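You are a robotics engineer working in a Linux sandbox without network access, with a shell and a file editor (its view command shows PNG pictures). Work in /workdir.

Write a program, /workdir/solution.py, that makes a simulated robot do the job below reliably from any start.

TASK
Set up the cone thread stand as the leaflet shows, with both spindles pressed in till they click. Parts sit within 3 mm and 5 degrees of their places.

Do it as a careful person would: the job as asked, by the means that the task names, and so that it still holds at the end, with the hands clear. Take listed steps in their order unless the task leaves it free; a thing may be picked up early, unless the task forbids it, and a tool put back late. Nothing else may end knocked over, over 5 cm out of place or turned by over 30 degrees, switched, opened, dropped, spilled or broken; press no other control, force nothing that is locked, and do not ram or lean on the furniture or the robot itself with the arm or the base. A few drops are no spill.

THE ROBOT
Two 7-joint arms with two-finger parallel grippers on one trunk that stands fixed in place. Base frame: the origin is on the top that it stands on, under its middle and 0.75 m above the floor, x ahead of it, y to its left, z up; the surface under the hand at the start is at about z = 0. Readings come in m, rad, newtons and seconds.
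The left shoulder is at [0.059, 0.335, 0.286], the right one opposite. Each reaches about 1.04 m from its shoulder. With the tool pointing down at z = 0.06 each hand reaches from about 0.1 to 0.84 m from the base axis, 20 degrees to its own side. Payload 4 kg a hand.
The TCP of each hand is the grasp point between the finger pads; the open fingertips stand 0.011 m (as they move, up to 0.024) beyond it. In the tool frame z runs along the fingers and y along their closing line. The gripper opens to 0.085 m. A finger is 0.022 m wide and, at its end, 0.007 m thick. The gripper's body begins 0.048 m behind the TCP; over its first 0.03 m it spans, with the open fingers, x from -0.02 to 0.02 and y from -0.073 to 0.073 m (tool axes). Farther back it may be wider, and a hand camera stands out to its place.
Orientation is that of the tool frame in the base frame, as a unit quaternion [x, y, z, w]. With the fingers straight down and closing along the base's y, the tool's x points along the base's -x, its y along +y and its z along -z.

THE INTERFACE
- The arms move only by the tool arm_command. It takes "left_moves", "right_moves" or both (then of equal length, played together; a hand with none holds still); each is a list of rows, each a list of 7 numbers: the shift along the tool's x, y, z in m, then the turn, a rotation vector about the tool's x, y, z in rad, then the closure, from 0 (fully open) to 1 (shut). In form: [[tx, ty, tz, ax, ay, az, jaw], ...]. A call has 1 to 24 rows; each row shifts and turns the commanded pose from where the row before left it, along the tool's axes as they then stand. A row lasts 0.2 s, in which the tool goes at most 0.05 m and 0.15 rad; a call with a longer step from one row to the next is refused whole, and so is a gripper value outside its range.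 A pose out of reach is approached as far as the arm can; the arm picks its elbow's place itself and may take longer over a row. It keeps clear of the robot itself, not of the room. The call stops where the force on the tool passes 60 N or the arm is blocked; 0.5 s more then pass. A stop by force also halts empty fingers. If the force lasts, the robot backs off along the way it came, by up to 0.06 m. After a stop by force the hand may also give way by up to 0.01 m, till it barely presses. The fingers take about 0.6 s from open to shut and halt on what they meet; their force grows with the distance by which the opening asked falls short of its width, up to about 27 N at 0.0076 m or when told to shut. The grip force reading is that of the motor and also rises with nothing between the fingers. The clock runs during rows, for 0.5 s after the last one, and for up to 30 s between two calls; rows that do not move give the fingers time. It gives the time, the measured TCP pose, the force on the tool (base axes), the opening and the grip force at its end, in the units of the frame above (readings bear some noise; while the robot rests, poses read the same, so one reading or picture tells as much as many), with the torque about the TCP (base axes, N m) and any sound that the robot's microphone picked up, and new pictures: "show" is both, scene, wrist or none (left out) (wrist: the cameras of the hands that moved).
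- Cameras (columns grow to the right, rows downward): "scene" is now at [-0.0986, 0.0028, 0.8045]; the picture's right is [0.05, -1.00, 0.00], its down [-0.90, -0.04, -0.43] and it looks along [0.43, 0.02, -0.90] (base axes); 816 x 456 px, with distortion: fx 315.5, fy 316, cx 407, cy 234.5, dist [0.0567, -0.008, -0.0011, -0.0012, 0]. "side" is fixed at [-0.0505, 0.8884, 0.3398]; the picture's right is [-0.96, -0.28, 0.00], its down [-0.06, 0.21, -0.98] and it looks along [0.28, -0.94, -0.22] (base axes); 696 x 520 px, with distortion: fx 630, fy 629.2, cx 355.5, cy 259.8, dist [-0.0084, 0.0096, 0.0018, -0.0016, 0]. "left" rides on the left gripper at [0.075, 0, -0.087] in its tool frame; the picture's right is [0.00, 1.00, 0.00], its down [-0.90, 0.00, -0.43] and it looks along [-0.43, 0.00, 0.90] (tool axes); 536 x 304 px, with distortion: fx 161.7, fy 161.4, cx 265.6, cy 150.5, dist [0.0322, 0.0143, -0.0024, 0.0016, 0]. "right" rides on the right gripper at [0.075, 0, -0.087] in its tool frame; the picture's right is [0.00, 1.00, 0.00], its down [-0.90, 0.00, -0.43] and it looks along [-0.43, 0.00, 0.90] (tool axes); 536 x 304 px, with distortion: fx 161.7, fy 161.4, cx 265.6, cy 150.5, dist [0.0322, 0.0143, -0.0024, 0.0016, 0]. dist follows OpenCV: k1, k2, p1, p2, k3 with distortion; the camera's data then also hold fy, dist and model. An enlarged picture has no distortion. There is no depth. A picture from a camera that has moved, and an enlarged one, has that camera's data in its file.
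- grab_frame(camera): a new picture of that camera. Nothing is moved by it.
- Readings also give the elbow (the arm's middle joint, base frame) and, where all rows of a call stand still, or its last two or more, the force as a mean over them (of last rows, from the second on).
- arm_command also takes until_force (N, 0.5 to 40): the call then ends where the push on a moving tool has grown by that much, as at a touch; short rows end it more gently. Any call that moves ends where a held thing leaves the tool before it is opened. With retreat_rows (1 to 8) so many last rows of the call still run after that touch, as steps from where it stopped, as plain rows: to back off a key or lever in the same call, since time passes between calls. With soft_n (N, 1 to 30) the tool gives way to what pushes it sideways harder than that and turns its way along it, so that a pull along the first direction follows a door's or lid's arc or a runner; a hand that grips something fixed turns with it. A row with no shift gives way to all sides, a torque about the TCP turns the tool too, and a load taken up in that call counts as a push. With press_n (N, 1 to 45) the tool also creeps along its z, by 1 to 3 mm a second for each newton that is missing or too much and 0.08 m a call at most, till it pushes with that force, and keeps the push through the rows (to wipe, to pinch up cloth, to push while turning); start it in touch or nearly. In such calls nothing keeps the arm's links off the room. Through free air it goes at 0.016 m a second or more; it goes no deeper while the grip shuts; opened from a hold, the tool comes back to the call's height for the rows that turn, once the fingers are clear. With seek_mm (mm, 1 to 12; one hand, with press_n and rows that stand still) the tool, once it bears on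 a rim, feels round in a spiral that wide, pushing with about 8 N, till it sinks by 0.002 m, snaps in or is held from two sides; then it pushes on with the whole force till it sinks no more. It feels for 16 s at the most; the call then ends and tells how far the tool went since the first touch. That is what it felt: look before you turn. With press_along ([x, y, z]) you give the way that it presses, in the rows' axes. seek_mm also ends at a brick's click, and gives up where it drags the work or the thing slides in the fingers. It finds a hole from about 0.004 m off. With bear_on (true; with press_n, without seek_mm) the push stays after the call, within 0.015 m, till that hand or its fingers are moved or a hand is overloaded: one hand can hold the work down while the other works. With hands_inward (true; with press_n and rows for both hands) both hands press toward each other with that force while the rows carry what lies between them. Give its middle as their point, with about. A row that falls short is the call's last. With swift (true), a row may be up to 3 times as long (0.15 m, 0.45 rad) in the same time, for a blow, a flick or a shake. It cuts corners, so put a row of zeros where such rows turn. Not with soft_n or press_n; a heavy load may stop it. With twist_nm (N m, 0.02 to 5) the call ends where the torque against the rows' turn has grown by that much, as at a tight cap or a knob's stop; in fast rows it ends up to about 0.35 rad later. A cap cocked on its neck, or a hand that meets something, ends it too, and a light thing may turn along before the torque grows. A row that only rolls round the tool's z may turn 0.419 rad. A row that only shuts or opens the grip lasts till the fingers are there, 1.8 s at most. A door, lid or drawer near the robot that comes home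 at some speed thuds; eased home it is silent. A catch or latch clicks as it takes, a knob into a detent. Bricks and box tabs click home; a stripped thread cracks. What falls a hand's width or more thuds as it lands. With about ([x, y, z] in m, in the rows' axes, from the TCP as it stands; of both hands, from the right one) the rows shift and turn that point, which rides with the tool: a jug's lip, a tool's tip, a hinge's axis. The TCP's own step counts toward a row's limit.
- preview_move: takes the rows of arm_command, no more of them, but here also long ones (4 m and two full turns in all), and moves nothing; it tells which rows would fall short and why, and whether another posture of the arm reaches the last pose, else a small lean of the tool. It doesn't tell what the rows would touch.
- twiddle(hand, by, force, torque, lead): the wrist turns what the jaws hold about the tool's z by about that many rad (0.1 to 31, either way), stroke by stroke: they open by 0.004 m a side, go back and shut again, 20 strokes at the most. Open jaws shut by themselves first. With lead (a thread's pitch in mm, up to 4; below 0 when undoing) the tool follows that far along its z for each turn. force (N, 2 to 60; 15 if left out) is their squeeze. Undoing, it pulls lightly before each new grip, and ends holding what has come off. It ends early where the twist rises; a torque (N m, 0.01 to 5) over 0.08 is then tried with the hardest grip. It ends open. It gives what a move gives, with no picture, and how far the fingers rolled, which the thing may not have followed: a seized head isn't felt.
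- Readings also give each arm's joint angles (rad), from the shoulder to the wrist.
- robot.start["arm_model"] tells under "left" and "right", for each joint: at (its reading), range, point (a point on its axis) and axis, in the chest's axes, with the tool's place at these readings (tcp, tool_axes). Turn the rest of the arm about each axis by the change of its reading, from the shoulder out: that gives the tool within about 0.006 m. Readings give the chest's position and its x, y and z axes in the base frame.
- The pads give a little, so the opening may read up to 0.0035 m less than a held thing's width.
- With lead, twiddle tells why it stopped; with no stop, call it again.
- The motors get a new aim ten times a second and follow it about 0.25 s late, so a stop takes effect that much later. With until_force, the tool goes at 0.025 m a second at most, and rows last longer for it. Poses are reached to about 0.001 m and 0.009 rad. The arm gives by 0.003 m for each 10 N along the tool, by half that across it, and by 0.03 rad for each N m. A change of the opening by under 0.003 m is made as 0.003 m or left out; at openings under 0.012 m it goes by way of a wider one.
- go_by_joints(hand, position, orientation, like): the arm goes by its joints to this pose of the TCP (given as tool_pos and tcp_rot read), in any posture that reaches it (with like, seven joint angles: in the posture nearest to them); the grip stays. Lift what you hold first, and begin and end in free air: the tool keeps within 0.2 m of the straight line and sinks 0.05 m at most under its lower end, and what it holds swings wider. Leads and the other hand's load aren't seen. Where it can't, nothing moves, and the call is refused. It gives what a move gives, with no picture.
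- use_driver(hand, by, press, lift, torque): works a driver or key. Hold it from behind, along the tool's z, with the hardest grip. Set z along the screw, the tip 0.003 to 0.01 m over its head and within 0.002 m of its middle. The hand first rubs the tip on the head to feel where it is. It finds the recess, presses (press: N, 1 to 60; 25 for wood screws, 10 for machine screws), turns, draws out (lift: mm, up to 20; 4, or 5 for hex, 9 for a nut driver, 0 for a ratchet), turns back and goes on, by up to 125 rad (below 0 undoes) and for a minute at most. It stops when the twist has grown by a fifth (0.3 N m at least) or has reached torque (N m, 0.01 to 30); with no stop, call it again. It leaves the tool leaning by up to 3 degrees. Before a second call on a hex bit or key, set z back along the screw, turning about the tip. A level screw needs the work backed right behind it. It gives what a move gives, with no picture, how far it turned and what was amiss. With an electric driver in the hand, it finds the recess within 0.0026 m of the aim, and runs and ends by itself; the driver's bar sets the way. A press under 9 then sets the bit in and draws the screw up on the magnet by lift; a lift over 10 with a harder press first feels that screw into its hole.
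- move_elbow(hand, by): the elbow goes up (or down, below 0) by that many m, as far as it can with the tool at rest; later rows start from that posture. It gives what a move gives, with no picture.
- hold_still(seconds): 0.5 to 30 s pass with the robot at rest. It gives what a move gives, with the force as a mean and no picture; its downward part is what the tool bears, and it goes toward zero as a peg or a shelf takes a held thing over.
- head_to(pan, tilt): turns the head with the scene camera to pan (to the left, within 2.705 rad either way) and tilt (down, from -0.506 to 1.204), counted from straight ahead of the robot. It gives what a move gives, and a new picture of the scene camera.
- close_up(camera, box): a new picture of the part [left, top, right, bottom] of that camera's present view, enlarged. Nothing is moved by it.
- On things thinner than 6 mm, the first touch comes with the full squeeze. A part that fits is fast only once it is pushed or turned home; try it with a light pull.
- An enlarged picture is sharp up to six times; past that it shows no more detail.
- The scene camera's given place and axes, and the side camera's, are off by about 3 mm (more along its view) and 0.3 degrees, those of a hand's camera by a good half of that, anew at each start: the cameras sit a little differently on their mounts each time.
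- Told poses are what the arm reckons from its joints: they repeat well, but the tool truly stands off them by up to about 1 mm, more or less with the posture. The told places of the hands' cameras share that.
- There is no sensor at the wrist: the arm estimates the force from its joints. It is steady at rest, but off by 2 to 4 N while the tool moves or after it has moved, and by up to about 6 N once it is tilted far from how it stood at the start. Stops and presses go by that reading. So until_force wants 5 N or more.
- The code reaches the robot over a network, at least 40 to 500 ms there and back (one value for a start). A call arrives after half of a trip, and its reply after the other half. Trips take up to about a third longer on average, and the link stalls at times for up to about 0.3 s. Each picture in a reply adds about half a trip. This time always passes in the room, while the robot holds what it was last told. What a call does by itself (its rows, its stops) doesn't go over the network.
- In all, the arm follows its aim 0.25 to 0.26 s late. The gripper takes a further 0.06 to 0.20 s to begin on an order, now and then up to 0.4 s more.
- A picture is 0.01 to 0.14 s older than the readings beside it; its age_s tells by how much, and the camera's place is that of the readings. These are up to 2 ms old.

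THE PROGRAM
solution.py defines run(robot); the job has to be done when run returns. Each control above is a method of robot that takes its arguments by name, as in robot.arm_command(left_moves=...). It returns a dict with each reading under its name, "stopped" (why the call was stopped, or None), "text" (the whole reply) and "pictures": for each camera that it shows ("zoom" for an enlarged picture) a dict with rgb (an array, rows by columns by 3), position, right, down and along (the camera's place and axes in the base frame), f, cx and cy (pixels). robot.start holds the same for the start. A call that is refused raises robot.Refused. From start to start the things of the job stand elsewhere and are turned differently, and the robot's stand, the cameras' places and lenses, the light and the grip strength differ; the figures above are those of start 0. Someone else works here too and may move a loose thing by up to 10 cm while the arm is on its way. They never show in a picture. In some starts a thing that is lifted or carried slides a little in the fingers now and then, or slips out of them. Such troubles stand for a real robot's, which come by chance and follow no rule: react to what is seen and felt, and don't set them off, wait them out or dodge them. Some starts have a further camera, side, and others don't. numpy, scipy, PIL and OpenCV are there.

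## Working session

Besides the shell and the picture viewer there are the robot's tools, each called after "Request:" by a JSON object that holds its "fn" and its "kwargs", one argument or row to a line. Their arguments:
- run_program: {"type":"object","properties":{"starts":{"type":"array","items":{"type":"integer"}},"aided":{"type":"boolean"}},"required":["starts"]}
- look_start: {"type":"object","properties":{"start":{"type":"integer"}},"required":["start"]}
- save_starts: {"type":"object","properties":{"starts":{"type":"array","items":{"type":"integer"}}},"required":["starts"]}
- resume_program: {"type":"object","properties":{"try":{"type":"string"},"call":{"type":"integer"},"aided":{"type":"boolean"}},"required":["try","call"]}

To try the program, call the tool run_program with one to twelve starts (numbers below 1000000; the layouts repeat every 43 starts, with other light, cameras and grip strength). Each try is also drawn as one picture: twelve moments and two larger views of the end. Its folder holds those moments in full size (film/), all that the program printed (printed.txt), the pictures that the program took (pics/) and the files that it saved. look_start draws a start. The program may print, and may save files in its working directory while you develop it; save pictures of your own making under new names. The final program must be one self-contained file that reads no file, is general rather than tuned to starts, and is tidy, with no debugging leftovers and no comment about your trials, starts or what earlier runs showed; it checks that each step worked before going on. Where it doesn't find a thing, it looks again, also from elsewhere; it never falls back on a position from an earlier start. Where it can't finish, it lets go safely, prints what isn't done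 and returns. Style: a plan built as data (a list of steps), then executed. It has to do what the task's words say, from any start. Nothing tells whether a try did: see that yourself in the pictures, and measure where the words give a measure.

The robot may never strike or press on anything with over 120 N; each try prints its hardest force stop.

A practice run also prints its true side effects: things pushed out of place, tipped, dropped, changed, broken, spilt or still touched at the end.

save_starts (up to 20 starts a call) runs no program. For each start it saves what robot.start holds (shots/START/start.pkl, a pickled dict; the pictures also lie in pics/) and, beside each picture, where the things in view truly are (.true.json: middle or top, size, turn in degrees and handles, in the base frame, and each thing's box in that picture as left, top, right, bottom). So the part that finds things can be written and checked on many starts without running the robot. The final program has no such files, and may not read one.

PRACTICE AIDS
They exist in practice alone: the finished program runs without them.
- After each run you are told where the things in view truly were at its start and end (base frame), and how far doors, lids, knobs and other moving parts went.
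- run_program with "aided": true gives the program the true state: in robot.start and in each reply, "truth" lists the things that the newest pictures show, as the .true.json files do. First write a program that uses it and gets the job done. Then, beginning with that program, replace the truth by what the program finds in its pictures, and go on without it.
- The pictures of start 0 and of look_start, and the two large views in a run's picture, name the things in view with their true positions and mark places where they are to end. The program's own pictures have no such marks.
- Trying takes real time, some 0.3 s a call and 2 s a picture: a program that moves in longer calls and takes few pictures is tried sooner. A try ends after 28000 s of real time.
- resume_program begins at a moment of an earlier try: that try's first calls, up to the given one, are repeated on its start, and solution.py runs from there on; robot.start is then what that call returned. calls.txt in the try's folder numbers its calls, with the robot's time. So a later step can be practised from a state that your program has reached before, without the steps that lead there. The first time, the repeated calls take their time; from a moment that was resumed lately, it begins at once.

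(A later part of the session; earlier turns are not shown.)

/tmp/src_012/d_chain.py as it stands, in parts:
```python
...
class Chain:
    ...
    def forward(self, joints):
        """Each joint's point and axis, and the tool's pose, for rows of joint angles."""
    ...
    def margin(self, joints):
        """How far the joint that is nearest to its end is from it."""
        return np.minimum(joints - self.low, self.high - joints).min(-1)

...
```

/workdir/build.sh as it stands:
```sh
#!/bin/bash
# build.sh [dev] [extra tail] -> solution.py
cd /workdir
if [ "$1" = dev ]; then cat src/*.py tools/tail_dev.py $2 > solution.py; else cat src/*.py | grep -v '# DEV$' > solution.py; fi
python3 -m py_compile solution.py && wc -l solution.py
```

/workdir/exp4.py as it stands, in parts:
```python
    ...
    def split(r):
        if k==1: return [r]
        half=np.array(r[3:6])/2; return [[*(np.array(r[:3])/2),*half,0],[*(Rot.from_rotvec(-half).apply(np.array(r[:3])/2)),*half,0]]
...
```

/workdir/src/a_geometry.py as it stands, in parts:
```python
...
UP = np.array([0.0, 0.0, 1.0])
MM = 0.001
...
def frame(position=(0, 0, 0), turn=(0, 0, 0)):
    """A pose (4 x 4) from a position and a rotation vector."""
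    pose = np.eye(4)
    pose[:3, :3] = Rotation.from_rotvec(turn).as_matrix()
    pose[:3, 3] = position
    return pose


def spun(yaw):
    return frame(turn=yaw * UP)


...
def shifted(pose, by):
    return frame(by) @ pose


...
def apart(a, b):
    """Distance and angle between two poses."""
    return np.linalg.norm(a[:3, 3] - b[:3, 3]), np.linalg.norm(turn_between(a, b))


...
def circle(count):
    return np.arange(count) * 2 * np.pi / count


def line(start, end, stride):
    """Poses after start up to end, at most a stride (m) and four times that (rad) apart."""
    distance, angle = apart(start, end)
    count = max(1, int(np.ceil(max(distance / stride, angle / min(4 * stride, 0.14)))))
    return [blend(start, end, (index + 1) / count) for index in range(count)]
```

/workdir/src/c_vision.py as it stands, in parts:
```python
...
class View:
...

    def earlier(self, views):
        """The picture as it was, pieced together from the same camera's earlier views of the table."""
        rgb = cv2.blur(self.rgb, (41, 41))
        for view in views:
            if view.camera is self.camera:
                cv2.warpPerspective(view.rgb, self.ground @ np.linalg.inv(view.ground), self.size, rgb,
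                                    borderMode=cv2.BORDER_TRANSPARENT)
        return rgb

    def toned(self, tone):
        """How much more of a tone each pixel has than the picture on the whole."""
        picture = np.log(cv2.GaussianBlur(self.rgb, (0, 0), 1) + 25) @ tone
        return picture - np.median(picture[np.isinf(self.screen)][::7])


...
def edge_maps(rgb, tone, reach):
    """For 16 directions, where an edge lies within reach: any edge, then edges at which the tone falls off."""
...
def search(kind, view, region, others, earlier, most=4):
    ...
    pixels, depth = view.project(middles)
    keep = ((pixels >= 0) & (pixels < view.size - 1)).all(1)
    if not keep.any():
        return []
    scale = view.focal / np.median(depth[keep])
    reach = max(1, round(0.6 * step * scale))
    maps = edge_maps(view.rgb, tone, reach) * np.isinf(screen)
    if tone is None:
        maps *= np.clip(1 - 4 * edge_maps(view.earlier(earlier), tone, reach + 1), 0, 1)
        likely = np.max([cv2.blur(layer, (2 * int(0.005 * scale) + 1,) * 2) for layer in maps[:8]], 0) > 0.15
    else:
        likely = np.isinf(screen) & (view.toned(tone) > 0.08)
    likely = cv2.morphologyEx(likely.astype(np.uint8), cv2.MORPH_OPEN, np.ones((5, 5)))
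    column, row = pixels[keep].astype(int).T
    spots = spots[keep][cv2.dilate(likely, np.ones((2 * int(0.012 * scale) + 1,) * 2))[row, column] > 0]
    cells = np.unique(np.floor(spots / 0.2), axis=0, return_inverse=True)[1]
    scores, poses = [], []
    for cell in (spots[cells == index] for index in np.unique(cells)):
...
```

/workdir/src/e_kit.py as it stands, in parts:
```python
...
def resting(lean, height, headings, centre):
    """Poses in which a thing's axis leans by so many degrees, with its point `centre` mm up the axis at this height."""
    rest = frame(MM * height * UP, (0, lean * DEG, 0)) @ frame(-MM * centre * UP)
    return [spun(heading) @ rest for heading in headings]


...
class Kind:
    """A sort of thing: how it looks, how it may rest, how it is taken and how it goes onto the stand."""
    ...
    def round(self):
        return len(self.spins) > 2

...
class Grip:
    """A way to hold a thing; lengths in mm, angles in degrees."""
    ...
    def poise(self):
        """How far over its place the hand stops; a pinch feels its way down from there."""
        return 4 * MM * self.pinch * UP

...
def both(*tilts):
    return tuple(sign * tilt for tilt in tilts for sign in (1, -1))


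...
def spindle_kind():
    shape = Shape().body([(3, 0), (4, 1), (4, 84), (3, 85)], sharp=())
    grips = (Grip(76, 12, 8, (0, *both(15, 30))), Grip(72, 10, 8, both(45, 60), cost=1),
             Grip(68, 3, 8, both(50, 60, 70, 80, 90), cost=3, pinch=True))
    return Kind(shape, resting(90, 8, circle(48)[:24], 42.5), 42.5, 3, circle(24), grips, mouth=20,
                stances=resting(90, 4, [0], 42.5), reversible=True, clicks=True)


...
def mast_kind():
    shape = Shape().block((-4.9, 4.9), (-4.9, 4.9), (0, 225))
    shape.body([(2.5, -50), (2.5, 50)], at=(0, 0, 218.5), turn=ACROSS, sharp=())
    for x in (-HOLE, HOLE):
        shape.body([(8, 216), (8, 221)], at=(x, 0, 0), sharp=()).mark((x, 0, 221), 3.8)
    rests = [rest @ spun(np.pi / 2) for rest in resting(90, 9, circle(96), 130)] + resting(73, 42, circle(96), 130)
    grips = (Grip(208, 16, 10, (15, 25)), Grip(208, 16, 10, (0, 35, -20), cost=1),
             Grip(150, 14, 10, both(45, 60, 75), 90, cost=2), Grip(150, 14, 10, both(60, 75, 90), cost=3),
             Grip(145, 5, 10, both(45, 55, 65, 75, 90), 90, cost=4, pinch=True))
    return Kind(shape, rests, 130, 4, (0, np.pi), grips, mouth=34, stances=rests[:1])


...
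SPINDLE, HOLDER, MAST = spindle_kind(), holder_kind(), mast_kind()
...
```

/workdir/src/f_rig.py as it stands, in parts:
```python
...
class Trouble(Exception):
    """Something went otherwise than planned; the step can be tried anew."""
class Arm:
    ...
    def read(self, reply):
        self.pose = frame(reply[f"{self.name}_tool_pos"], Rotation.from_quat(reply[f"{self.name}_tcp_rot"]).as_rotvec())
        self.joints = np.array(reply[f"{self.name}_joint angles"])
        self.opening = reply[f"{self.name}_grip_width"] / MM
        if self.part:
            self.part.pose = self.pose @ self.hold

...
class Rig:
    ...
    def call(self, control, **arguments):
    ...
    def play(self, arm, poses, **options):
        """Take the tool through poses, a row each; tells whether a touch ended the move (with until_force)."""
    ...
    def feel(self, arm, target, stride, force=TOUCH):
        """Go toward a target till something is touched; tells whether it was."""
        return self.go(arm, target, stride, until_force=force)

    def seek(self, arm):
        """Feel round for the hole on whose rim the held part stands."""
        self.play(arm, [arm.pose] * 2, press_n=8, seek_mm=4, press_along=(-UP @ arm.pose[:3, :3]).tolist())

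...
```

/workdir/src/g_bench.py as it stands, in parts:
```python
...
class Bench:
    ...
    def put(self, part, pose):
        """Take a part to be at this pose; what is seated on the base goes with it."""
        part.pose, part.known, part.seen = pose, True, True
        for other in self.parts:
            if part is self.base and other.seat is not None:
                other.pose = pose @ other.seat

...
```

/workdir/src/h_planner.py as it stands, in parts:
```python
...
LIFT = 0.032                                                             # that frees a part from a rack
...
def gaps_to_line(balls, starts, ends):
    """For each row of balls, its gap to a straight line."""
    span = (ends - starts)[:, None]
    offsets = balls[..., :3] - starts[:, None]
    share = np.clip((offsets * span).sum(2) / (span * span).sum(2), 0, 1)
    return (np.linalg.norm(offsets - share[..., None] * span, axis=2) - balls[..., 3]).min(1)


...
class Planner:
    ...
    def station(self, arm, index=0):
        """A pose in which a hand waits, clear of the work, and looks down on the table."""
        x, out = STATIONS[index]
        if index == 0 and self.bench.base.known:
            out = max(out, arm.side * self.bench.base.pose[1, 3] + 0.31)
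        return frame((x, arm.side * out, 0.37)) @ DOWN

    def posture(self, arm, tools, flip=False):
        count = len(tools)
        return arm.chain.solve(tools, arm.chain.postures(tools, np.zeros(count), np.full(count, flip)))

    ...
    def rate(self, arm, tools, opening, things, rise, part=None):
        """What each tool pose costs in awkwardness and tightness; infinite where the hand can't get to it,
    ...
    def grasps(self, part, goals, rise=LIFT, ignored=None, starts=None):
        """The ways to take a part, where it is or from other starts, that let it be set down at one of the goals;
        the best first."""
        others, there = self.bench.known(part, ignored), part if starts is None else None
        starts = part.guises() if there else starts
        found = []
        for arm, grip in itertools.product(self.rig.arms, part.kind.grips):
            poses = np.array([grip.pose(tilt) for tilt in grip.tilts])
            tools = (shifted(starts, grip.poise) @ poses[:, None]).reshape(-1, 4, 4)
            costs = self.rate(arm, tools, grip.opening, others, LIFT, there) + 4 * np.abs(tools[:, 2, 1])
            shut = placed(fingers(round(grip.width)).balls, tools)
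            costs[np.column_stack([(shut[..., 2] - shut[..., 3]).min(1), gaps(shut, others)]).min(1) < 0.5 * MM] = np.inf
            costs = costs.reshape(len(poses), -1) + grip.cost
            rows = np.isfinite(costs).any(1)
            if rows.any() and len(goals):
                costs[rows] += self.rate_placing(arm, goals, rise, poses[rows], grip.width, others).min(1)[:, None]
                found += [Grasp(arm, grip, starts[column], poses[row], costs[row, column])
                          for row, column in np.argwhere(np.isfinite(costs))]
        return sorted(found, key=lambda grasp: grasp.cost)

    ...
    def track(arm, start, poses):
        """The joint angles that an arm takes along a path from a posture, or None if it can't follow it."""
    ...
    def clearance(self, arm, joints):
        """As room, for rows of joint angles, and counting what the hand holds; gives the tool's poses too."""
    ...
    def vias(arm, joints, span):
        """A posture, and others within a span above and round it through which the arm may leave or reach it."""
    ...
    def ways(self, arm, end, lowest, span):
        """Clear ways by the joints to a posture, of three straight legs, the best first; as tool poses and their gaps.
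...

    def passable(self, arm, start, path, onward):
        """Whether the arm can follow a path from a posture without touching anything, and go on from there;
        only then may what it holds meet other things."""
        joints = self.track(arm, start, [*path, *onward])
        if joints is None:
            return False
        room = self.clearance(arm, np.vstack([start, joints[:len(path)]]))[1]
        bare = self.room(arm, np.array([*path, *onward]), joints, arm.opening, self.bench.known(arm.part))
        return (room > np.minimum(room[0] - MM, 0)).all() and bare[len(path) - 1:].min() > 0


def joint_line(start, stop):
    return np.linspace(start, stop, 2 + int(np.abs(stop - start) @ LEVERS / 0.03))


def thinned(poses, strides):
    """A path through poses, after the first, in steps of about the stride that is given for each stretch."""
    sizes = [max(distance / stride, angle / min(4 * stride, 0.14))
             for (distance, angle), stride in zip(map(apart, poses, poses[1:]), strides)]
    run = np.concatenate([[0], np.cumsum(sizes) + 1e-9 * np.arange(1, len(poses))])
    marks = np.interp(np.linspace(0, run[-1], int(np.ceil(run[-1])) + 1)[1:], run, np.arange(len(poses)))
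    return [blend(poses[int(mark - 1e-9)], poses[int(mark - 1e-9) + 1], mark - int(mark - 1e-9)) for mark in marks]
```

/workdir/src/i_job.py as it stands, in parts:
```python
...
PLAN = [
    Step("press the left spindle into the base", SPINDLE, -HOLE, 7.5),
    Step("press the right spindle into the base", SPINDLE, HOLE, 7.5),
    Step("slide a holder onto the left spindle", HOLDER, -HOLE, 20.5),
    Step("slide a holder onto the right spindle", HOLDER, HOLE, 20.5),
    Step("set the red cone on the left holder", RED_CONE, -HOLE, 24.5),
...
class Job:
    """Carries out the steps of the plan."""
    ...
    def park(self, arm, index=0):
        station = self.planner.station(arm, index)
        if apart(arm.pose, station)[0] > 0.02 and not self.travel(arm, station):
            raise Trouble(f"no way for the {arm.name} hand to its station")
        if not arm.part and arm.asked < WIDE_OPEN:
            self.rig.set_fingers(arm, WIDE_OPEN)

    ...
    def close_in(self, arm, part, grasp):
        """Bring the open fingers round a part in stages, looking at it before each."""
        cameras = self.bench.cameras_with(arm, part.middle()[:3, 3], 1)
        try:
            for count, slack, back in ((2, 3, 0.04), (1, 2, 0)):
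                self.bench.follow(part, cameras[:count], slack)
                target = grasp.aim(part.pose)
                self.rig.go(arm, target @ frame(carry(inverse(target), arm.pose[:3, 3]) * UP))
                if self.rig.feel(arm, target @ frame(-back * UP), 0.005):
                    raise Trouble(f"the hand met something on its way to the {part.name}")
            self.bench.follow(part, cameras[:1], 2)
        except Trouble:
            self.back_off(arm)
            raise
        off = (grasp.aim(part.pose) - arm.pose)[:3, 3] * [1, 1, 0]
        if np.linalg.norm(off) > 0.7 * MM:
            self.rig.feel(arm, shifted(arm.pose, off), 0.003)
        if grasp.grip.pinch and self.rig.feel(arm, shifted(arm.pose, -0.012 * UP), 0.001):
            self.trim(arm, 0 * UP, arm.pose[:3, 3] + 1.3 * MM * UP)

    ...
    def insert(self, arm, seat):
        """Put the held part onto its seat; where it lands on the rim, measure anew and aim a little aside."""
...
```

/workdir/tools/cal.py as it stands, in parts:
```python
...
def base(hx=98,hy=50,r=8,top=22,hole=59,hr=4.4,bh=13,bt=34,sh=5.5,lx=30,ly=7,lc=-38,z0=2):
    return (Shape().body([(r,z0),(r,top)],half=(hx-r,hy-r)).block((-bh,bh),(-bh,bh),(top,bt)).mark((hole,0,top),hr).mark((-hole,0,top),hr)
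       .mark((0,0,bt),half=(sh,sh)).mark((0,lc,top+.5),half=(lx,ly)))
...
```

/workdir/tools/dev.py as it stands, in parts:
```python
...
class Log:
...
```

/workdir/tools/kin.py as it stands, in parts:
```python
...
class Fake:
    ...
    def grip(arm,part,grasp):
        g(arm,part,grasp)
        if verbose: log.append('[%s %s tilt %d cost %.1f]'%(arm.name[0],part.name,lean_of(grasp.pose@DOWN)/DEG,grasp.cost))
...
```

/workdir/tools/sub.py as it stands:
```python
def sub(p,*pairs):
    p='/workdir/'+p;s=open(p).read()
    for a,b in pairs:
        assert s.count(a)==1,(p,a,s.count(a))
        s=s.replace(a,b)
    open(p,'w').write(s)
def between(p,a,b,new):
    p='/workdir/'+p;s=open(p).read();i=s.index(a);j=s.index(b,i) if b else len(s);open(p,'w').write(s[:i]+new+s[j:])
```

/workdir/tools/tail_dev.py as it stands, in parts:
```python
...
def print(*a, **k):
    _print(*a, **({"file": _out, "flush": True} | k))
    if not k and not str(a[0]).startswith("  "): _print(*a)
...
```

```bash
cd /workdir && cat tools/kin.py | cut -c1-260; cat tools/why.py | cut -c1-260
```

```text
# kinematic harness: kin.py mode seeds...   mode: plain | drop:KIND | move
exec(open('/workdir/tools/dev.py').read())
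import json,traceback
_p=print
def layout(s,rng):
    T={}
    for f in glob.glob(f'/workdir/shots/{s}/pics/*.true.json'):
        for t in json.load(open(f))['things']: T[(t['name'],tuple(t['centre']))]=t
    g=lambda n:[t for k,t in T.items() if k[0]==n]
    W={}
    W['leaflet']=[tpose(g('thread stand leaflet')[0])];W['base']=[tpose(g('thread stand base')[0])]
    W['spindle board']=[tpose(g('spindle board')[0])];W['mast board']=[tpose(g('thread cone board')[0])]
    W['mast']=[W['mast board'][0]@frame([0,.06,.008])]
    W['spindle']=[W['spindle board'][0]@frame([x,.055,.008]) for x in (0,-.05)]
    def rp(t,c):
        if t['tilt']<3: return frame(np.array(t['centre'])-c*MM*UP)
        h=rng.uniform(0,7)
        if 55<t['tilt']<80: d=W['base'][0][:2,3]-t['centre'][:2]; l=carry(inverse(W['base'][0]),t['centre']); h=yaw_of(W['base'][0])-np.sign(l[1])*np.pi/2
        return frame(t['centre'],h*UP)@frame(turn=(0,t['tilt']*DEG,0))@frame(-c*MM*UP)
    c=[rp(t,42.5) for t in g('thread cone')]
    while len(c)<2: c.append(frame([.2,-.45,0]))
    if rng.random()<.5: c=c[::-1]
    W['red cone']=c[:1];W['blue cone']=c[1:2];W['holder']=[rp(t,18.5) for t in g('cone holder')]
    return W
class Fake:
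    class Refused(Exception): pass
    def __init__(s,n): s.start=pickle.load(open(f'/workdir/shots/{n}/start.pkl','rb'));s.t=0
def trial(n,mode,seed=0,verbose=False):
    rng=np.random.default_rng(n*100+seed);W=layout(n,rng)
    if seed==0:
        for f in sorted(glob.glob(f'/workdir/runs/*_start{n}/survey.pkl'))[-1:]:
            S=pickle.load(open(f,'rb'))
            for name in ('red cone','blue cone','holder'):
                if all(k for m,k,p in S if m==name): W[name]=[p for m,k,p in S if m==name]
    robot=Fake(n);job=Job(robot);rig,bench=job.rig,job.bench
    true={p:W[p.name].pop(0) for p in bench.parts};log=[];st=dict(left=1 if ':' in mode else 0,rows=0,worst=1,who='')
    want=mode.split(':')[-1].replace('_',' ')
    def scatter(part,at,spread):
        for _ in range(500):
            k=part.kind;stance={HOLDER:[frame(),resting(103,18,[0],18)[0],resting(103,18,[0],18)[0],resting(180,18.5,[0],18.5)[0]]}.get(k,k.stances)
            stance=stance[rng.integers(len(stance))] if mode.startswith('drop') else at_height(spun(0)@frame(turn=turn_between(frame(),true[part]))@frame(),true[part][2,3])
            p=frame([*(at[:2]+rng.normal(size=2)*spread),0],rng.uniform(0,7)*UP)@stance
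            oth=[Thing(o.shape,true[o]) for o in bench.parts if o is not part]
            for dz in (0,.008):
                q=shifted(p,dz*UP);b=placed(part.shape.balls,q[None])
                if gaps(b,oth+rig.head+[a.column for a in rig.arms]).min()>-0.0005 and .06<q[0,3]<.46: true[part]=q;log.append('>%s %s lean %d'%(part.name,np.round(part.middle(q)[:2,3],2),lean_of(q)/DEG));return
    def play(arm,poses,**o):
        for i,pose in enumerate(poses):
            if o:
                b=placed(fingers(round(arm.opening)).balls,pose[None])
                if arm.part: b=np.concatenate([b,placed(arm.part.shape.balls,(pose@arm.hold)[None])],1)
                if (b[...,2]-b[...,3]).min()<0.0005 and pose[2,3]<arm.pose[2,3]: return True
            (q,),(ok,)=arm.chain.solve(pose[None],arm.joints[None]);st['rows']+=1
            if not ok or arm.chain.margin(q)<0: raise Trouble(f'{arm.name} fell short {np.round(q,1)}')
            arm.pose,arm.joints=pose,q
            oth=[Thing(p.shape,true[p]) for p in bench.parts if p is not arm.part]
            r=job.planner.room(arm,pose[None],q[None],arm.opening,oth)[0][1:]
            if r.min()<st['worst'] and arm.asked>=arm.opening-1 or arm.part and r.min()<st['worst']: st['worst']=r.min();st['who']=(['self']+[p.name for p in bench.parts if p is not arm.part])[r.argmin()]+'@'+'.'.join(f.name for f in traceback.extract_stack()[
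            if arm.part:
                true[arm.part]=arm.part.pose=pose@arm.hold
                if mode.startswith('drop') and st['left'] and arm.part.name==want and len(poses)>5 and not o and rng.random()<.12:
                    st['left']-=1;part,arm.part=arm.part,None;part.known=False;scatter(part,part.middle()[:3,3],.04);arm.asked=arm.opening=min(85,arm.gripped+20);raise Trouble('slipped')
        return False
    def set_fingers(arm,w):
        arm.asked=float(np.clip(w,0,85));arm.opening=w+14 if sys._getframe(1).f_code.co_name=='grip' else arm.asked
    def spot(part,views): bench.put(part,true[part]);return True
    def follow(part,cams,slack):
        if mode.startswith('move') and st['left'] and part.name==want:
            st['left']-=1;part.known=False;old=true[part];scatter(part,old[:3,3],.05);raise Trouble('moved')
    def lower(arm,mouth,h): rig.go(arm,shifted(arm.pose,(h-arm.part.pose[2,3])*UP),.02);rig.clicked=True;return True
    rig.play,rig.set_fingers,bench.spot,bench.follow,job.lower=play,set_fingers,spot,follow,lower
    rig.reaches=lambda *a:True;rig.calibrate=rig.turn_head=rig.look=lambda *a:None
    bench.gauge=lambda part,arm,pl:Match(true[part],np.zeros(6),np.ones(1),np.ones(1),np.ones(1))
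    globals()['print']=lambda *a:None if str(a[0]).startswith(('  ','done')) else log.append(' '.join(map(str,a)).split(': ')[-1] if not str(a[0]).startswith('not done') else 'FAIL')
    J=Job;globals()['Job']=lambda r:job;t=time.process_time()
    g=job.grip
    def grip(arm,part,grasp):
        g(arm,part,grasp)
        if verbose: log.append('[%s %s tilt %d cost %.1f]'%(arm.name[0],part.name,lean_of(grasp.pose@DOWN)/DEG,grasp.cost))
    job.grip=grip
    try: run(robot)
    except Exception: traceback.print_exc()
    globals()['Job']=J;globals()['print']=_p
    short=[k+('*%d'%len(v) if len(v)>1 else '') for k,v in ((k,list(v)) for k,v in itertools.groupby(log))]
    return dict(ok='FAIL' not in log,text='%d/%d %s cpu %.0f rows %d gap %.1f %s | %s'%(n,seed,mode,time.process_time()-t,st['rows'],st['worst']*1000,st['who'],'; '.join(short)[:420]),log=log,worst=st['worst'])
if __name__=='__main__':
    from multiprocessing import Pool
    mode=sys.argv[1];jobs=[(int(a.split('/')[0]),mode,int((a+'/0').split('/')[1]),'-v' in sys.argv) for a in sys.argv[2:] if a[0]!='-'] or [(n,mode,0,'-v' in sys.argv) for n in range(43)]
    with Pool(2) as P: R=P.starmap(trial,jobs,1)
    for r in R:
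        if '-v' in sys.argv or not r['ok'] or len(r['log'])>(2 if ':' in mode else 0) or r['worst']<-0.001: _p(r['text'])
    _p('ok',sum(r['ok'] for r in R),'of',len(R))
# why.py mode n/seed ... : reasons of failed routes
exec(open('/workdir/tools/kin.py').read().split("if __name__")[0])
TRIES=2
_r=Planner.route;_g=Planner.grasps
def why(self,arm,start,poses,ex):
    j=self.track(arm,start,poses)
    if j is None:
        k=next(k for k in range(1,300) if self.track(arm,start,poses[:k]) is None);return 't%d/%d%s'%(k,len(poses),np.round(self.track(arm,start,poses[:k-1])[-1] if k>1 else start,1))
    things=self.bench.known(arm.part);room=self.room(arm,np.array(poses),j,arm.opening,things)[ex:];k=np.unravel_index(room.argmin(),room.shape)
    return 'ok' if room.min()>0 else 'r%d/%d:%s%.0f'%(k[0],len(poses),(['tab','self']+[t.name for t in things])[k[1]],room.min()*1000)
N=[0]
def route(self,arm,target,onward=()):
    t=time.process_time();p=_r(self,arm,target,onward)
    if p is None and N[0]<int(os.environ.get('MAX',7)):
        N[0]+=1;out=[]
        for flip in (False,True):
            j,ok=self.posture(arm,target[None],flip)
            w=why(self,arm,j[0],[target,*onward],0) if ok[0] else 'ik';out.append(w[:50] if flip else w)
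            if w=='ok':
                ws=list(itertools.islice(self.ways(arm,j[0],.1,.28),6));out.append('ways%d'%len(ws))
                for way in ws[:2]:
                    poses,room=way;path=thinned([arm.pose,*poses[1:-1],target],np.clip(room[1:],0.012,0.03));out.append(why(self,arm,arm.joints,[*path,*onward],3))
        _p('  ',sys._getframe(2).f_code.co_name,arm.name[0],np.round(target[:3,3],2),np.round(target[:3,2],1),'%.1fs'%(time.process_time()-t),*out)
    return p
def grasps(self,part,goals,rise=LIFT,ignored=None,starts=None):
    g=_g(self,part,goals,rise,ignored,starts)
    if (not g or g[0].cost>4.5) and N[0]<12: _p(' grasps',part.name,np.round(part.middle()[:3,3],3),np.round(part.pose[:3,2],2),len(goals),ignored and ignored.name,'->',len(g),[(x.arm.name[0],round(float(x.cost),1)) for x in g[:3]]);N[0]+=.3
    return g
Planner.route=route;Planner.grasps=grasps
for a in sys.argv[2:]:
    N[0]=0;_p(trial(int(a.split('/')[0]),sys.argv[1],int((a+'/0').split('/')[1]))['text'][:200])
```

```bash
cd /workdir && cat > /tmp/e.py <<'E'
import sys; sys.path.insert(0,'/workdir/tools')
from sub import *
between('src/c_vision.py','    def earlier(self, views):','    def toned(','''    def earlier(self, views):
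        """The picture as it was, as far as the same camera's earlier views of the table tell."""
        rgb = self.rgb.copy()
        for view in views:
            if view.camera is self.camera:
                layers = np.dstack([view.rgb, np.isinf(view.screen)])
                layers = cv2.warpPerspective(layers, self.ground @ np.linalg.inv(view.ground), self.size)
                np.copyto(rgb, layers[..., :3], where=layers[..., 3:] > 0.99)
        return rgb

''')
sub('src/c_vision.py',('''        maps *= np.clip(1 - 4 * edge_maps(view.earlier(earlier), tone, reach + 1), 0, 1)
''','''        maps *= np.clip(1 - 4 * edge_maps(view.earlier(earlier), tone, reach + 1), 0, 1) if earlier else 1
'''))
sub('src/e_kit.py',('''    return Kind(shape, resting(90, 8, circle(48)[:24], 42.5), 42.5, 3, circle(24), grips, mouth=20,
''','''    rests = resting(90, 8, circle(48)[:24], 42.5) + resting(0, 4, [0], 0)
    return Kind(shape, rests, 42.5, 3, circle(24), grips, mouth=20,
'''),
('''    rests = [rest @ spun(np.pi / 2) for rest in resting(90, 9, circle(96), 130)] + resting(73, 42, circle(96), 130)
''','''    rests = [rest @ spun(np.pi / 2) for rest in resting(90, 9, circle(96), 130)]
    rests += resting(73, 42, circle(96), 130) + resting(0, 4, circle(32)[:16], 0)
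'''),
('return 4 * MM * self.pinch * UP','return 7 * MM * self.pinch * UP'))
sub('src/h_planner.py',('''            costs = self.rate(arm, tools, grip.opening, others, LIFT, there) + 4 * np.abs(tools[:, 2, 1])
''','''            costs = self.rate(arm, tools, grip.opening, others, LIFT, there) + 4 * np.abs(tools[:, 2, 1])
            costs[grip.pinch & (np.abs(tools[:, 2, 1]) > 0.12)] = np.inf
'''))
E
python3 /tmp/e.py; cat > /tmp/stuck.py <<'E'
exec(open('/workdir/tools/kin.py').read().split("if __name__")[0])
L=Log('017_start3');job=Job(Fake(3));rig,bench,pl=job.rig,job.bench,job.planner;rig.reaches=lambda *a:True
for p,(n,k,pose) in zip(bench.parts,L.L['survey']): bench.put(p,pose)
for p,s in zip(bench.parts[5:7],PLAN): p.pose=bench.base.pose@s.seat
for a in rig.arms: a.pose,a.joints,a.opening=L.L['views'][-1]['arms'][a.name]
a=rig.arms[1];print(a.joints,a.chain.margin(a.joints),a.pose)
print(dict(zip(['tab','self']+[p.name for p in bench.parts],np.round(pl.clearance(a,a.joints[None])[1][0]*1000))))
T=pl.station(a)
for flip in (0,1):
    j,ok=pl.posture(a,T[None],bool(flip));print(j,ok)
    for span in (.28,.5):
        for tools,room in itertools.islice(pl.ways(a,j[0],.1,span),6):
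            path=thinned([a.pose,*tools[1:-1],T],np.clip(room[1:],.012,.04));jj=pl.track(a,a.joints,path)
            if jj is None:
                k=next(k for k in range(1,300) if pl.track(a,a.joints,path[:k]) is None);print(span,'track',k,len(path),pl.track(a,a.joints,path[:k-1])[-1] if k>1 else '')
            else:
                r=pl.clearance(a,jj)[1];print(span,np.unravel_index(r.argmin(),r.shape),r.min())
E
OMP_NUM_THREADS=1 python3 /tmp/stuck.py; cat src/d_chain.py | grep -v '^$'
```

```text
[-0.295  1.223 -0.316  1.751  2.227 -1.234 -0.319] 0.7797300000000003 [[-0.076  0.936 -0.343  0.405]
 [ 0.176  0.351  0.92  -0.082]
 [ 0.981  0.01  -0.192  0.077]
 [ 0.     0.     0.     1.   ]]
{'tab': np.float64(36.0), 'self': np.float64(27.0), 'leaflet': np.float64(22.0), 'base': np.float64(30.0), 'spindle board': np.float64(30.0), 'mast board': np.float64(30.0), 'mast': np.float64(30.0), 'spindle': np.float64(30.0), 'red cone': np.float64(30.0), 'blue cone': np.float64(30.0), 'holder': np.float64(30.0)}
[[-0.13  -0.049  0.011  1.705  0.     1.486  0.141]] [ True]
[[-0.129 -0.049  0.009  1.705 -3.141 -1.486 -3.003]] [ True]
0.28 track 47 71 [-0.85   0.814 -1.515  1.559 -0.189 -2.021 -1.388]
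0.28 track 45 69 [-0.773  0.797 -1.527  1.625 -0.283 -1.986 -1.422]
0.28 track 46 71 [-0.972  0.729 -1.412  1.576 -0.15  -1.972 -1.324]
0.28 track 48 75 [-0.915  0.726 -1.406  1.385  0.067 -1.995 -1.364]
0.28 track 48 76 [-1.049  0.616 -1.489  1.495 -0.109 -2.006 -1.334]
0.28 track 45 70 [-0.672  0.911 -1.526  1.39   0.136 -1.997 -1.248]
0.5 track 47 71 [-0.887  0.725 -1.535  1.568 -0.41  -1.986 -1.575]
0.5 track 45 70 [-0.931  0.702 -1.425  1.651 -0.285 -2.011 -1.421]
0.5 track 46 71 [-0.817  0.787 -1.513  1.49  -0.05  -2.002 -1.389]
0.5 track 49 73 [-0.827  0.787 -1.517  1.645 -0.306 -1.999 -1.404]
0.5 track 49 72 [-0.858  0.629 -1.618  1.593 -0.619 -1.989 -1.801]
0.5 track 49 74 [-0.879  0.615 -1.411  1.474 -0.292 -1.968 -1.588]
# ---------------------------------------------------------------- arm kinematics
class Chain:
    """Forward and inverse kinematics of one arm, for many postures at once."""
    def __init__(self, model, chest):
        self.at = np.array(model["at"])
        self.low, self.high = np.array(model["range"]).T
        self.points = carry(chest, model["point"])
        self.axes = unit(np.array(model["axis"]) @ chest[:3, :3].T)
        tool = frame(model["tcp"], Rotation.from_matrix(np.array(model["tool_axes"]).T).as_rotvec())
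        self.tool = chest @ tool
        self.shoulder = self.points[1]
    def forward(self, joints):
        """Each joint's point and axis, and the tool's pose, for rows of joint angles."""
        angles = np.atleast_2d(joints) - self.at
        turn = np.tile(np.eye(3), (len(angles), 1, 1))
        shift = np.zeros((len(angles), 3))
        points, axes = [], []
        for angle, point, axis in zip(angles.T, self.points, self.axes):
            points.append(turn @ point + shift)
            axes.append(turn @ axis)
            cross = np.cross(np.eye(3), axis)
            angle = angle[:, None, None]
            turn = turn @ (np.eye(3) + np.sin(angle) * cross + (1 - np.cos(angle)) * (cross @ cross))
            shift = points[-1] - turn @ point
        tools = np.tile(np.eye(4), (len(angles), 1, 1))
        tools[:, :3, :3] = turn @ self.tool[:3, :3]
        tools[:, :3, 3] = turn @ self.tool[:3, 3] + shift
        return np.stack(points, 1), np.stack(axes, 1), tools
    def solve(self, tools, seeds, rounds=14):
        """Joint angles near the seeds that reach the tool poses, and which of them do."""
        joints = np.array(seeds, float)
        for _ in range(rounds):
            points, axes, now = self.forward(joints)
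            turn = Rotation.from_matrix(tools[:, :3, :3] @ now[:, :3, :3].transpose(0, 2, 1)).as_rotvec()
            error = np.concatenate([tools[:, :3, 3] - now[:, :3, 3], 0.3 * turn], 1)
            if np.abs(error).max() < 1e-4:
                break
            slope = np.concatenate([np.cross(axes, now[:, None, :3, 3] - points), 0.3 * axes], 2)
            normal = slope.transpose(0, 2, 1) @ slope + 1e-4 * np.eye(6)
            step = (slope @ np.linalg.solve(normal, error[..., None]))[..., 0]
            joints += step / np.maximum(1, np.abs(step).max(1, keepdims=True) / 0.6)
        return joints, np.abs(error).max(1) < MM
    def margin(self, joints):
        """How far the joint that is nearest to its end is from it."""
        return np.minimum(joints - self.low, self.high - joints).min(-1)
    def postures(self, tools, swivel, flip):
        """First guesses for the joints: the elbow up and swung by swivel, the wrist flipped or not."""
        points, axes, rest = (each[0] for each in self.forward(np.zeros(7)))
        upper, fore, hand = np.diff([*points[1::2, 2], rest[2, 3]])
        line = tools[:, :3, 3] - hand * tools[:, :3, 2] - self.shoulder
        reach = np.clip(np.linalg.norm(line, axis=1, keepdims=True), upper - fore + 0.01, upper + fore - 0.001)
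        line = unit(line)
        side = unit(np.cross(UP, line))
        bulge = np.cos(swivel)[:, None] * np.cross(line, side) + np.sin(swivel)[:, None] * side
        along = (upper ** 2 - fore ** 2 + reach ** 2) / (2 * reach)
        first = (along * line + np.sqrt(upper ** 2 - along ** 2) * bulge) / upper
        second = (reach * line - upper * first) / fore
        hinge = unit(np.cross(first, second))
        arm = np.stack([np.cross(hinge, first), hinge, first], 2)
        forearm = np.stack([np.cross(hinge, second), hinge, second], 2)
        wrist = forearm.transpose(0, 2, 1) @ tools[:, :3, :3] @ rest[:3, :3].T
        elbow = np.arccos(np.clip((first * second).sum(1, keepdims=True), -1, 1))
        behind = (first[:, :2] * line[:, :2]).sum(1) < 0
        joints = np.hstack([self.ball_joint(arm, behind), elbow, self.ball_joint(wrist, flip)])
        joints[:, ::2] *= np.sign(axes[::2, 2])
        return joints
    @staticmethod
    def ball_joint(turns, flip):
        """The roll, bend and roll that make up each turn."""
        sign = np.where(flip, -1.0, 1.0)
        return np.stack([np.arctan2(sign * turns[:, 1, 2], sign * turns[:, 0, 2]),
                         sign * np.arccos(np.clip(turns[:, 2, 2], -1, 1)),
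                         np.arctan2(sign * turns[:, 2, 1], -sign * turns[:, 2, 0])], 1)
```

```bash
cd /workdir && python3 -c "
import pickle;s=pickle.load(open('shots/3/start.pkl','rb'));print(s['arm_model']['right']['range'])"; export OMP_NUM_THREADS=1; timeout 500 python3 tools/kin.py drop:mast 26/0 26/1 26/2 10/0 22/0 3/0 -v
```

```text
[[-3.05433, 3.05433], [-2.19911, 2.19911], [-3.05433, 3.05433], [0.03491, 2.53073], [-3.05433, 3.05433], [-2.04204, 2.04204], [-3.05433, 3.05433]]
26/0 drop:mast cpu 22 rows 1213 gap 0.7 mast board@take.close_in.feel.go | [l spindle tilt 15 cost 0.7]; [l spindle tilt 15 cost 1.0]; [l holder tilt 15 cost 3.1]; [l holder tilt 29 cost 3.6]; [r red cone tilt 45 cost 1.7]; [r blue cone tilt 29 cost 1.4]; [r mast tilt 15 cost 0.7]; >mast [ 0.41 -0.22] lean 89; slipped; [r mast tilt 65 cost 6.5]; the mast had to be moved first; [r mast tilt 75 cost 5.1]; the mast had to be moved first; [r mast tilt 75 cost 5.0]; the mast had to be moved firs
26/1 drop:mast cpu 13 rows 693 gap 2.3 base@take.close_in.feel.go | [l spindle tilt 15 cost 0.7]; [l spindle tilt 15 cost 1.0]; [l holder tilt 15 cost 2.7]; [l holder tilt 45 cost 4.2]; [r red cone tilt 29 cost 1.1]; [r blue cone tilt 45 cost 2.1]; [r mast tilt 15 cost 0.7]; >mast [ 0.28 -0.12] lean 89; slipped; [r mast tilt 45 cost 8.6]
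26/2 drop:mast cpu 19 rows 573 gap 7.0 base@attempt.insert.lower.go | [l spindle tilt 15 cost 0.7]; [l spindle tilt 15 cost 1.0]; [l holder tilt 15 cost 3.0]; [l holder tilt 29 cost 3.7]; [r red cone tilt 29 cost 1.1]; [r blue cone tilt 45 cost 2.1]; [r mast tilt 15 cost 0.7]; >mast [ 0.36 -0.28] lean 89; slipped; no way to move the mast*9; FAIL
10/0 drop:mast cpu 12 rows 753 gap 7.0 base@attempt.insert.lower.go | [l spindle tilt 15 cost 1.1]; [l spindle tilt 15 cost 0.9]; [r holder tilt 29 cost 2.7]; [r holder tilt 29 cost 2.8]; [r red cone tilt 55 cost 2.2]; [r blue cone tilt 29 cost 1.1]; [r mast tilt 15 cost 0.7]; >mast [ 0.34 -0.03] lean 89; slipped; [r mast tilt 55 cost 6.8]
22/0 drop:mast cpu 15 rows 632 gap 7.0 base@attempt.insert.lower.go | [l spindle tilt 15 cost 1.1]; [l spindle tilt 15 cost 0.6]; [l holder tilt 15 cost 2.5]; [l holder tilt 29 cost 3.6]; [r red cone tilt 45 cost 2.2]; [r blue cone tilt 29 cost 0.9]; [r mast tilt 15 cost 0.7]; >mast [ 0.35 -0.17] lean 89; slipped; [l mast tilt 45 cost 6.2]
3/0 drop:mast cpu 13 rows 693 gap 7.0 base@attempt.insert.lower.go | [l spindle tilt 15 cost 0.9]; [l spindle tilt 15 cost 0.5]; [l holder tilt 15 cost 2.5]; [l holder tilt 29 cost 2.8]; [r red cone tilt 29 cost 1.5]; [r blue cone tilt 15 cost 0.8]; [r mast tilt 15 cost 0.7]; >mast [ 0.34 -0.08] lean 89; slipped; [r mast tilt 89 cost 9.1]
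ok 4 of 6
```

```bash
cd /workdir && cat >> /tmp/stuck.py <<'E'
end=pl.posture(a,T[None])[0][0];t=time.time();n=0
for tool in sorted(a.chain.forward(pl.vias(a,a.joints,.5))[2],key=lambda t:-t[2,3]):
    path=line(a.pose,tool,.02)
    if pl.passable(a,a.joints,path,()):
        j=pl.track(a,a.joints,path)[-1];tl,r=pl.clearance(a,joint_line(j,end))
        dev=gaps_to_line(np.column_stack([tl[:,:3,3],np.zeros(len(tl))])[:,None],np.tile(tool[:3,3],(len(tl),1)),np.tile(T[:3,3],(len(tl),1))).max()
        print(tool[:3,3],j,np.unravel_index(r.argmin(),r.shape)[1],'%.3f dev %.2f low %.2f'%(r.min(),dev,tl[:,2,3].min()),'%.1f'%(time.time()-t));n+=1
        if n>14: break
E
OMP_NUM_THREADS=1 python3 /tmp/stuck.py | tail -15; grep -n "go_by_joints" -r exp*.py runs/00*/printed.txt | head -5
```

```text
[ 0.402 -0.035  0.571] [-0.287  0.283 -0.447  1.36   2.046 -1.664 -1.468] 1 0.027 dev 0.42 low 0.37 0.1
[ 0.521 -0.062  0.559] [-0.311  0.666 -0.516  1.144  1.937 -1.691 -1.267] 1 0.027 dev 0.38 low 0.37 0.1
[ 0.468 -0.127  0.491] [-0.341  0.679 -0.433  1.174  2.127 -1.93  -1.218] 1 0.027 dev 0.41 low 0.37 0.2
[ 0.535 -0.29   0.483] [-0.606  0.655 -0.274  1.084  2.128 -1.941 -1.207] 1 0.027 dev 0.35 low 0.37 0.2
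[ 0.544 -0.359  0.45 ] [-0.651  0.65  -0.192  1.004  2.265 -1.938 -1.04 ] 1 0.027 dev 0.35 low 0.37 0.3
[0.448 0.118 0.441] [-0.011  0.8   -0.593  1.402  1.915 -1.369 -1.059] 1 0.027 dev 0.40 low 0.37 0.3
[ 0.607 -0.255  0.422] [-0.433  0.903 -0.269  0.778  2.169 -1.948 -1.331] 1 0.027 dev 0.36 low 0.37 0.4
[ 0.498 -0.073  0.413] [-0.266  0.73  -0.398  1.333  2.116 -1.677 -1.162] 1 0.027 dev 0.40 low 0.37 0.5
[ 0.378 -0.042  0.401] [-0.188  0.66  -0.399  1.62   2.114 -1.72  -1.327] 1 0.027 dev 0.41 low 0.36 0.5
[ 0.467 -0.18   0.38 ] [-0.456  0.731 -0.353  1.436  2.23  -1.814 -0.91 ] 1 0.027 dev 0.41 low 0.37 0.6
[ 0.644 -0.102  0.377] [-0.15   1.109 -0.332  0.526  2.181 -1.878 -1.384] 1 0.027 dev 0.42 low 0.37 0.6
[ 0.617 -0.17   0.368] [-0.291  1.095 -0.336  0.724  2.129 -1.942 -1.379] 1 0.027 dev 0.39 low 0.37 0.7
[ 0.468 -0.324  0.367] [-0.651  0.715 -0.215  1.334  2.349 -1.952 -0.846] 1 0.027 dev 0.39 low 0.37 0.7
[ 0.466 -0.188  0.367] [-0.424  0.685 -0.304  1.414  2.302 -1.796 -0.925] 1 0.027 dev 0.41 low 0.37 0.8
[ 0.554 -0.111  0.365] [-0.268  0.997 -0.365  1.11   2.084 -1.828 -1.345] 1 0.027 dev 0.40 low 0.36 0.8
exp3.py:15:            b.last=robot.go_by_joints(hand=h,position=list(map(float,p)),orientation=list(map(float,Rot.from_matrix(R).as_quat())),like=list(map(float,q)))
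```

```bash
cd /workdir && cat > /tmp/e.py <<'E'
import sys; sys.path.insert(0,'/workdir/tools')
from sub import *
sub('src/e_kit.py',('Grip(145, 5, 10, both(45, 55, 65, 75, 90), 90, cost=4, pinch=True)','Grip(145, 5, 10, (35, 40, *both(45, 55, 65, 75, 90)), 90, cost=4, pinch=True)'),
('Grip(68, 3, 8, both(50, 60, 70, 80, 90), cost=3, pinch=True)','Grip(68, 3, 8, (40, *both(50, 60, 70, 80, 90)), cost=3, pinch=True)'))
sub('src/f_rig.py',('''    def seek(self, arm):''','''    def swing(self, arm, posture):
        """Take an arm straight to a posture by its joints, in a few stages."""
        stages = np.linspace(arm.joints, posture, 6)[1:]
        for joints, tool in zip(stages, arm.chain.forward(stages)[2]):
            self.call("go_by_joints", hand=arm.name, position=tool[:3, 3].tolist(), like=joints.tolist(),
                      orientation=Rotation.from_matrix(tool[:3, :3]).as_quat().tolist())

    def seek(self, arm):'''))
sub('src/h_planner.py',('''    def passable(self''','''    def way_out(self, arm, posture):
        """A clear path up into free air, from where the joints can swing straight to a posture."""
        for tool in sorted(arm.chain.forward(self.vias(arm, arm.joints, 0.5))[2], key=lambda tool: -tool[2, 3]):
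            path = line(arm.pose, tool, 0.02)
            if self.passable(arm, arm.joints, path, ()):
                swing = joint_line(self.track(arm, arm.joints, path)[-1], posture)
                if self.clearance(arm, swing)[1].min() > 0.025:
                    return path
        raise Trouble(f"no way for the {arm.name} hand to its station")

    def passable(self'''))
sub('src/i_job.py',('''            raise Trouble(f"no way for the {arm.name} hand to its station")
''','''            posture = self.planner.posture(arm, station[None])[0][0]
            self.rig.play(arm, self.planner.way_out(arm, posture))
            self.rig.swing(arm, posture)
'''),
('''                if self.rig.feel(arm, target @ frame(-back * UP), 0.005):
                    raise''','''                touched = self.rig.feel(arm, target @ frame(-back * UP), 0.005)
                if touched and apart(arm.pose, target)[0] > 5 * MM * grasp.grip.pinch:
                    raise'''),
('shifted(arm.pose, -0.012 * UP), 0.001)','shifted(arm.pose, -2 * grasp.grip.poise), 0.001)'))
sub('tools/kin.py',("resting(180,18.5,[0],18.5)[0]]}","resting(180,18.5,[0],18.5)[0]],MAST:[k.stances[0]]*4+[frame(),resting(73,43,[0],130)[0]]}"),
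("rig.reaches=lambda *a:True;","rig.reaches=lambda *a:True;rig.swing=lambda arm,q:(log.append('SWING'),setattr(arm,'joints',q),setattr(arm,'pose',arm.chain.forward(q)[2][0]));"))
E
python3 /tmp/e.py; export OMP_NUM_THREADS=1; timeout 570 python3 tools/kin.py drop:mast | cut -c1-250
```

```text
0/0 drop:mast cpu 11 rows 670 gap -1.1 mast board@take.close_in.feel.go | >mast [ 0.32 -0.28] lean 89; slipped
2/0 drop:mast cpu 13 rows 753 gap -1.1 mast board@take.close_in.feel.go | >mast [ 0.32 -0.26] lean 89; slipped
8/0 drop:mast cpu 27 rows 675 gap 6.2 spindle board@put_down.let_go.back_off.go | the red cone had to be moved first; >mast [ 0.34 -0.22] lean 73; slipped; no way to move the mast*9; FAIL
13/0 drop:mast cpu 11 rows 650 gap -1.3 mast board@take.close_in.feel.go | >mast [ 0.35 -0.16] lean 89; slipped
16/0 drop:mast cpu 48 rows 880 gap 2.2 mast@take.close_in.feel.go | the blue cone had to be moved first; >mast [ 0.29 -0.4 ] lean 73; slipped; no way to carry the mast to its place*9; FAIL
18/0 drop:mast cpu 10 rows 663 gap -1.1 mast board@take.close_in.feel.go | >mast [ 0.42 -0.21] lean 89; slipped
20/0 drop:mast cpu 10 rows 710 gap -2.4 mast board@take.close_in.feel.go | >mast [ 0.33 -0.03] lean 89; slipped
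21/0 drop:mast cpu 19 rows 585 gap 7.0 base@attempt.insert.lower.go | >mast [ 0.3  -0.19] lean 89; slipped; no way to move the mast*9; FAIL
22/0 drop:mast cpu 14 rows 659 gap -1.3 mast board@take.close_in.feel.go | >mast [ 0.4  -0.21] lean 89; slipped
24/0 drop:mast cpu 12 rows 772 gap -2.4 mast board@take.close_in.feel.go | >mast [ 0.35 -0.29] lean 89; slipped
26/0 drop:mast cpu 11 rows 706 gap -1.3 mast board@take.close_in.feel.go | >mast [ 0.26 -0.19] lean 89; slipped
27/0 drop:mast cpu 15 rows 786 gap 6.7 mast@fetch.set_aside.take.travel | the blue cone had to be moved first; >mast [ 0.43 -0.45] lean 0; slipped
28/0 drop:mast cpu 11 rows 748 gap -1.1 mast board@take.close_in.feel.go | >mast [ 0.33 -0.17] lean 89; slipped
30/0 drop:mast cpu 13 rows 764 gap 7.0 base@attempt.insert.lower.go | the blue cone had to be moved first; >mast [ 0.27 -0.22] lean 0; slipped
32/0 drop:mast cpu 20 rows 933 gap 2.8 blue cone@take.close_in.feel.go | the red cone had to be moved first; the blue cone had to be moved first; >mast [ 0.32 -0.28] lean 89; slipped; no way to move the mast; no way to carry the mast to its place*8; 
35/0 drop:mast cpu 16 rows 756 gap -1.1 mast board@take.close_in.feel.go | the red cone had to be moved first; >mast [ 0.32 -0.17] lean 89; slipped
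36/0 drop:mast cpu 15 rows 756 gap -1.1 mast board@take.close_in.feel.go | >mast [ 0.33 -0.19] lean 89; slipped
42/0 drop:mast cpu 18 rows 821 gap 7.0 base@attempt.insert.lower.go | the red cone had to be moved first; >mast [ 0.28 -0.12] lean 0; slipped
ok 39 of 43
```

```bash
cd /workdir && cat > /tmp/e.py <<'E'
import sys; sys.path.insert(0,'/workdir/tools')
from sub import *
sub('src/e_kit.py',('''             Grip(145, 5, 10, (35, 40, *both(45, 55, 65, 75, 90)), 90, cost=4, pinch=True))
''','''             *(Grip(height, 5, 10, (35, 40, *both(45, 55, 65, 75, 90)), 90, cost, pinch=True)
               for height, cost in ((140, 4), (120, 5), (165, 6))))
'''))
E
python3 /tmp/e.py; (cat tools/inject.py; echo 'INJECT=("spindle","mast"); SEED=0') > /tmp/exp.py; ./build.sh dev /tmp/exp.py; export OMP_NUM_THREADS=1; (for m in drop:spindle drop:holder drop:red_cone move:blue_cone move:holder; do python3 tools/kin.py $m > /tmp/kin_${m/:/_}.txt 2>&1; done) > /dev/null 2>&1 &
echo started
```

```text
1925 solution.py
started
```

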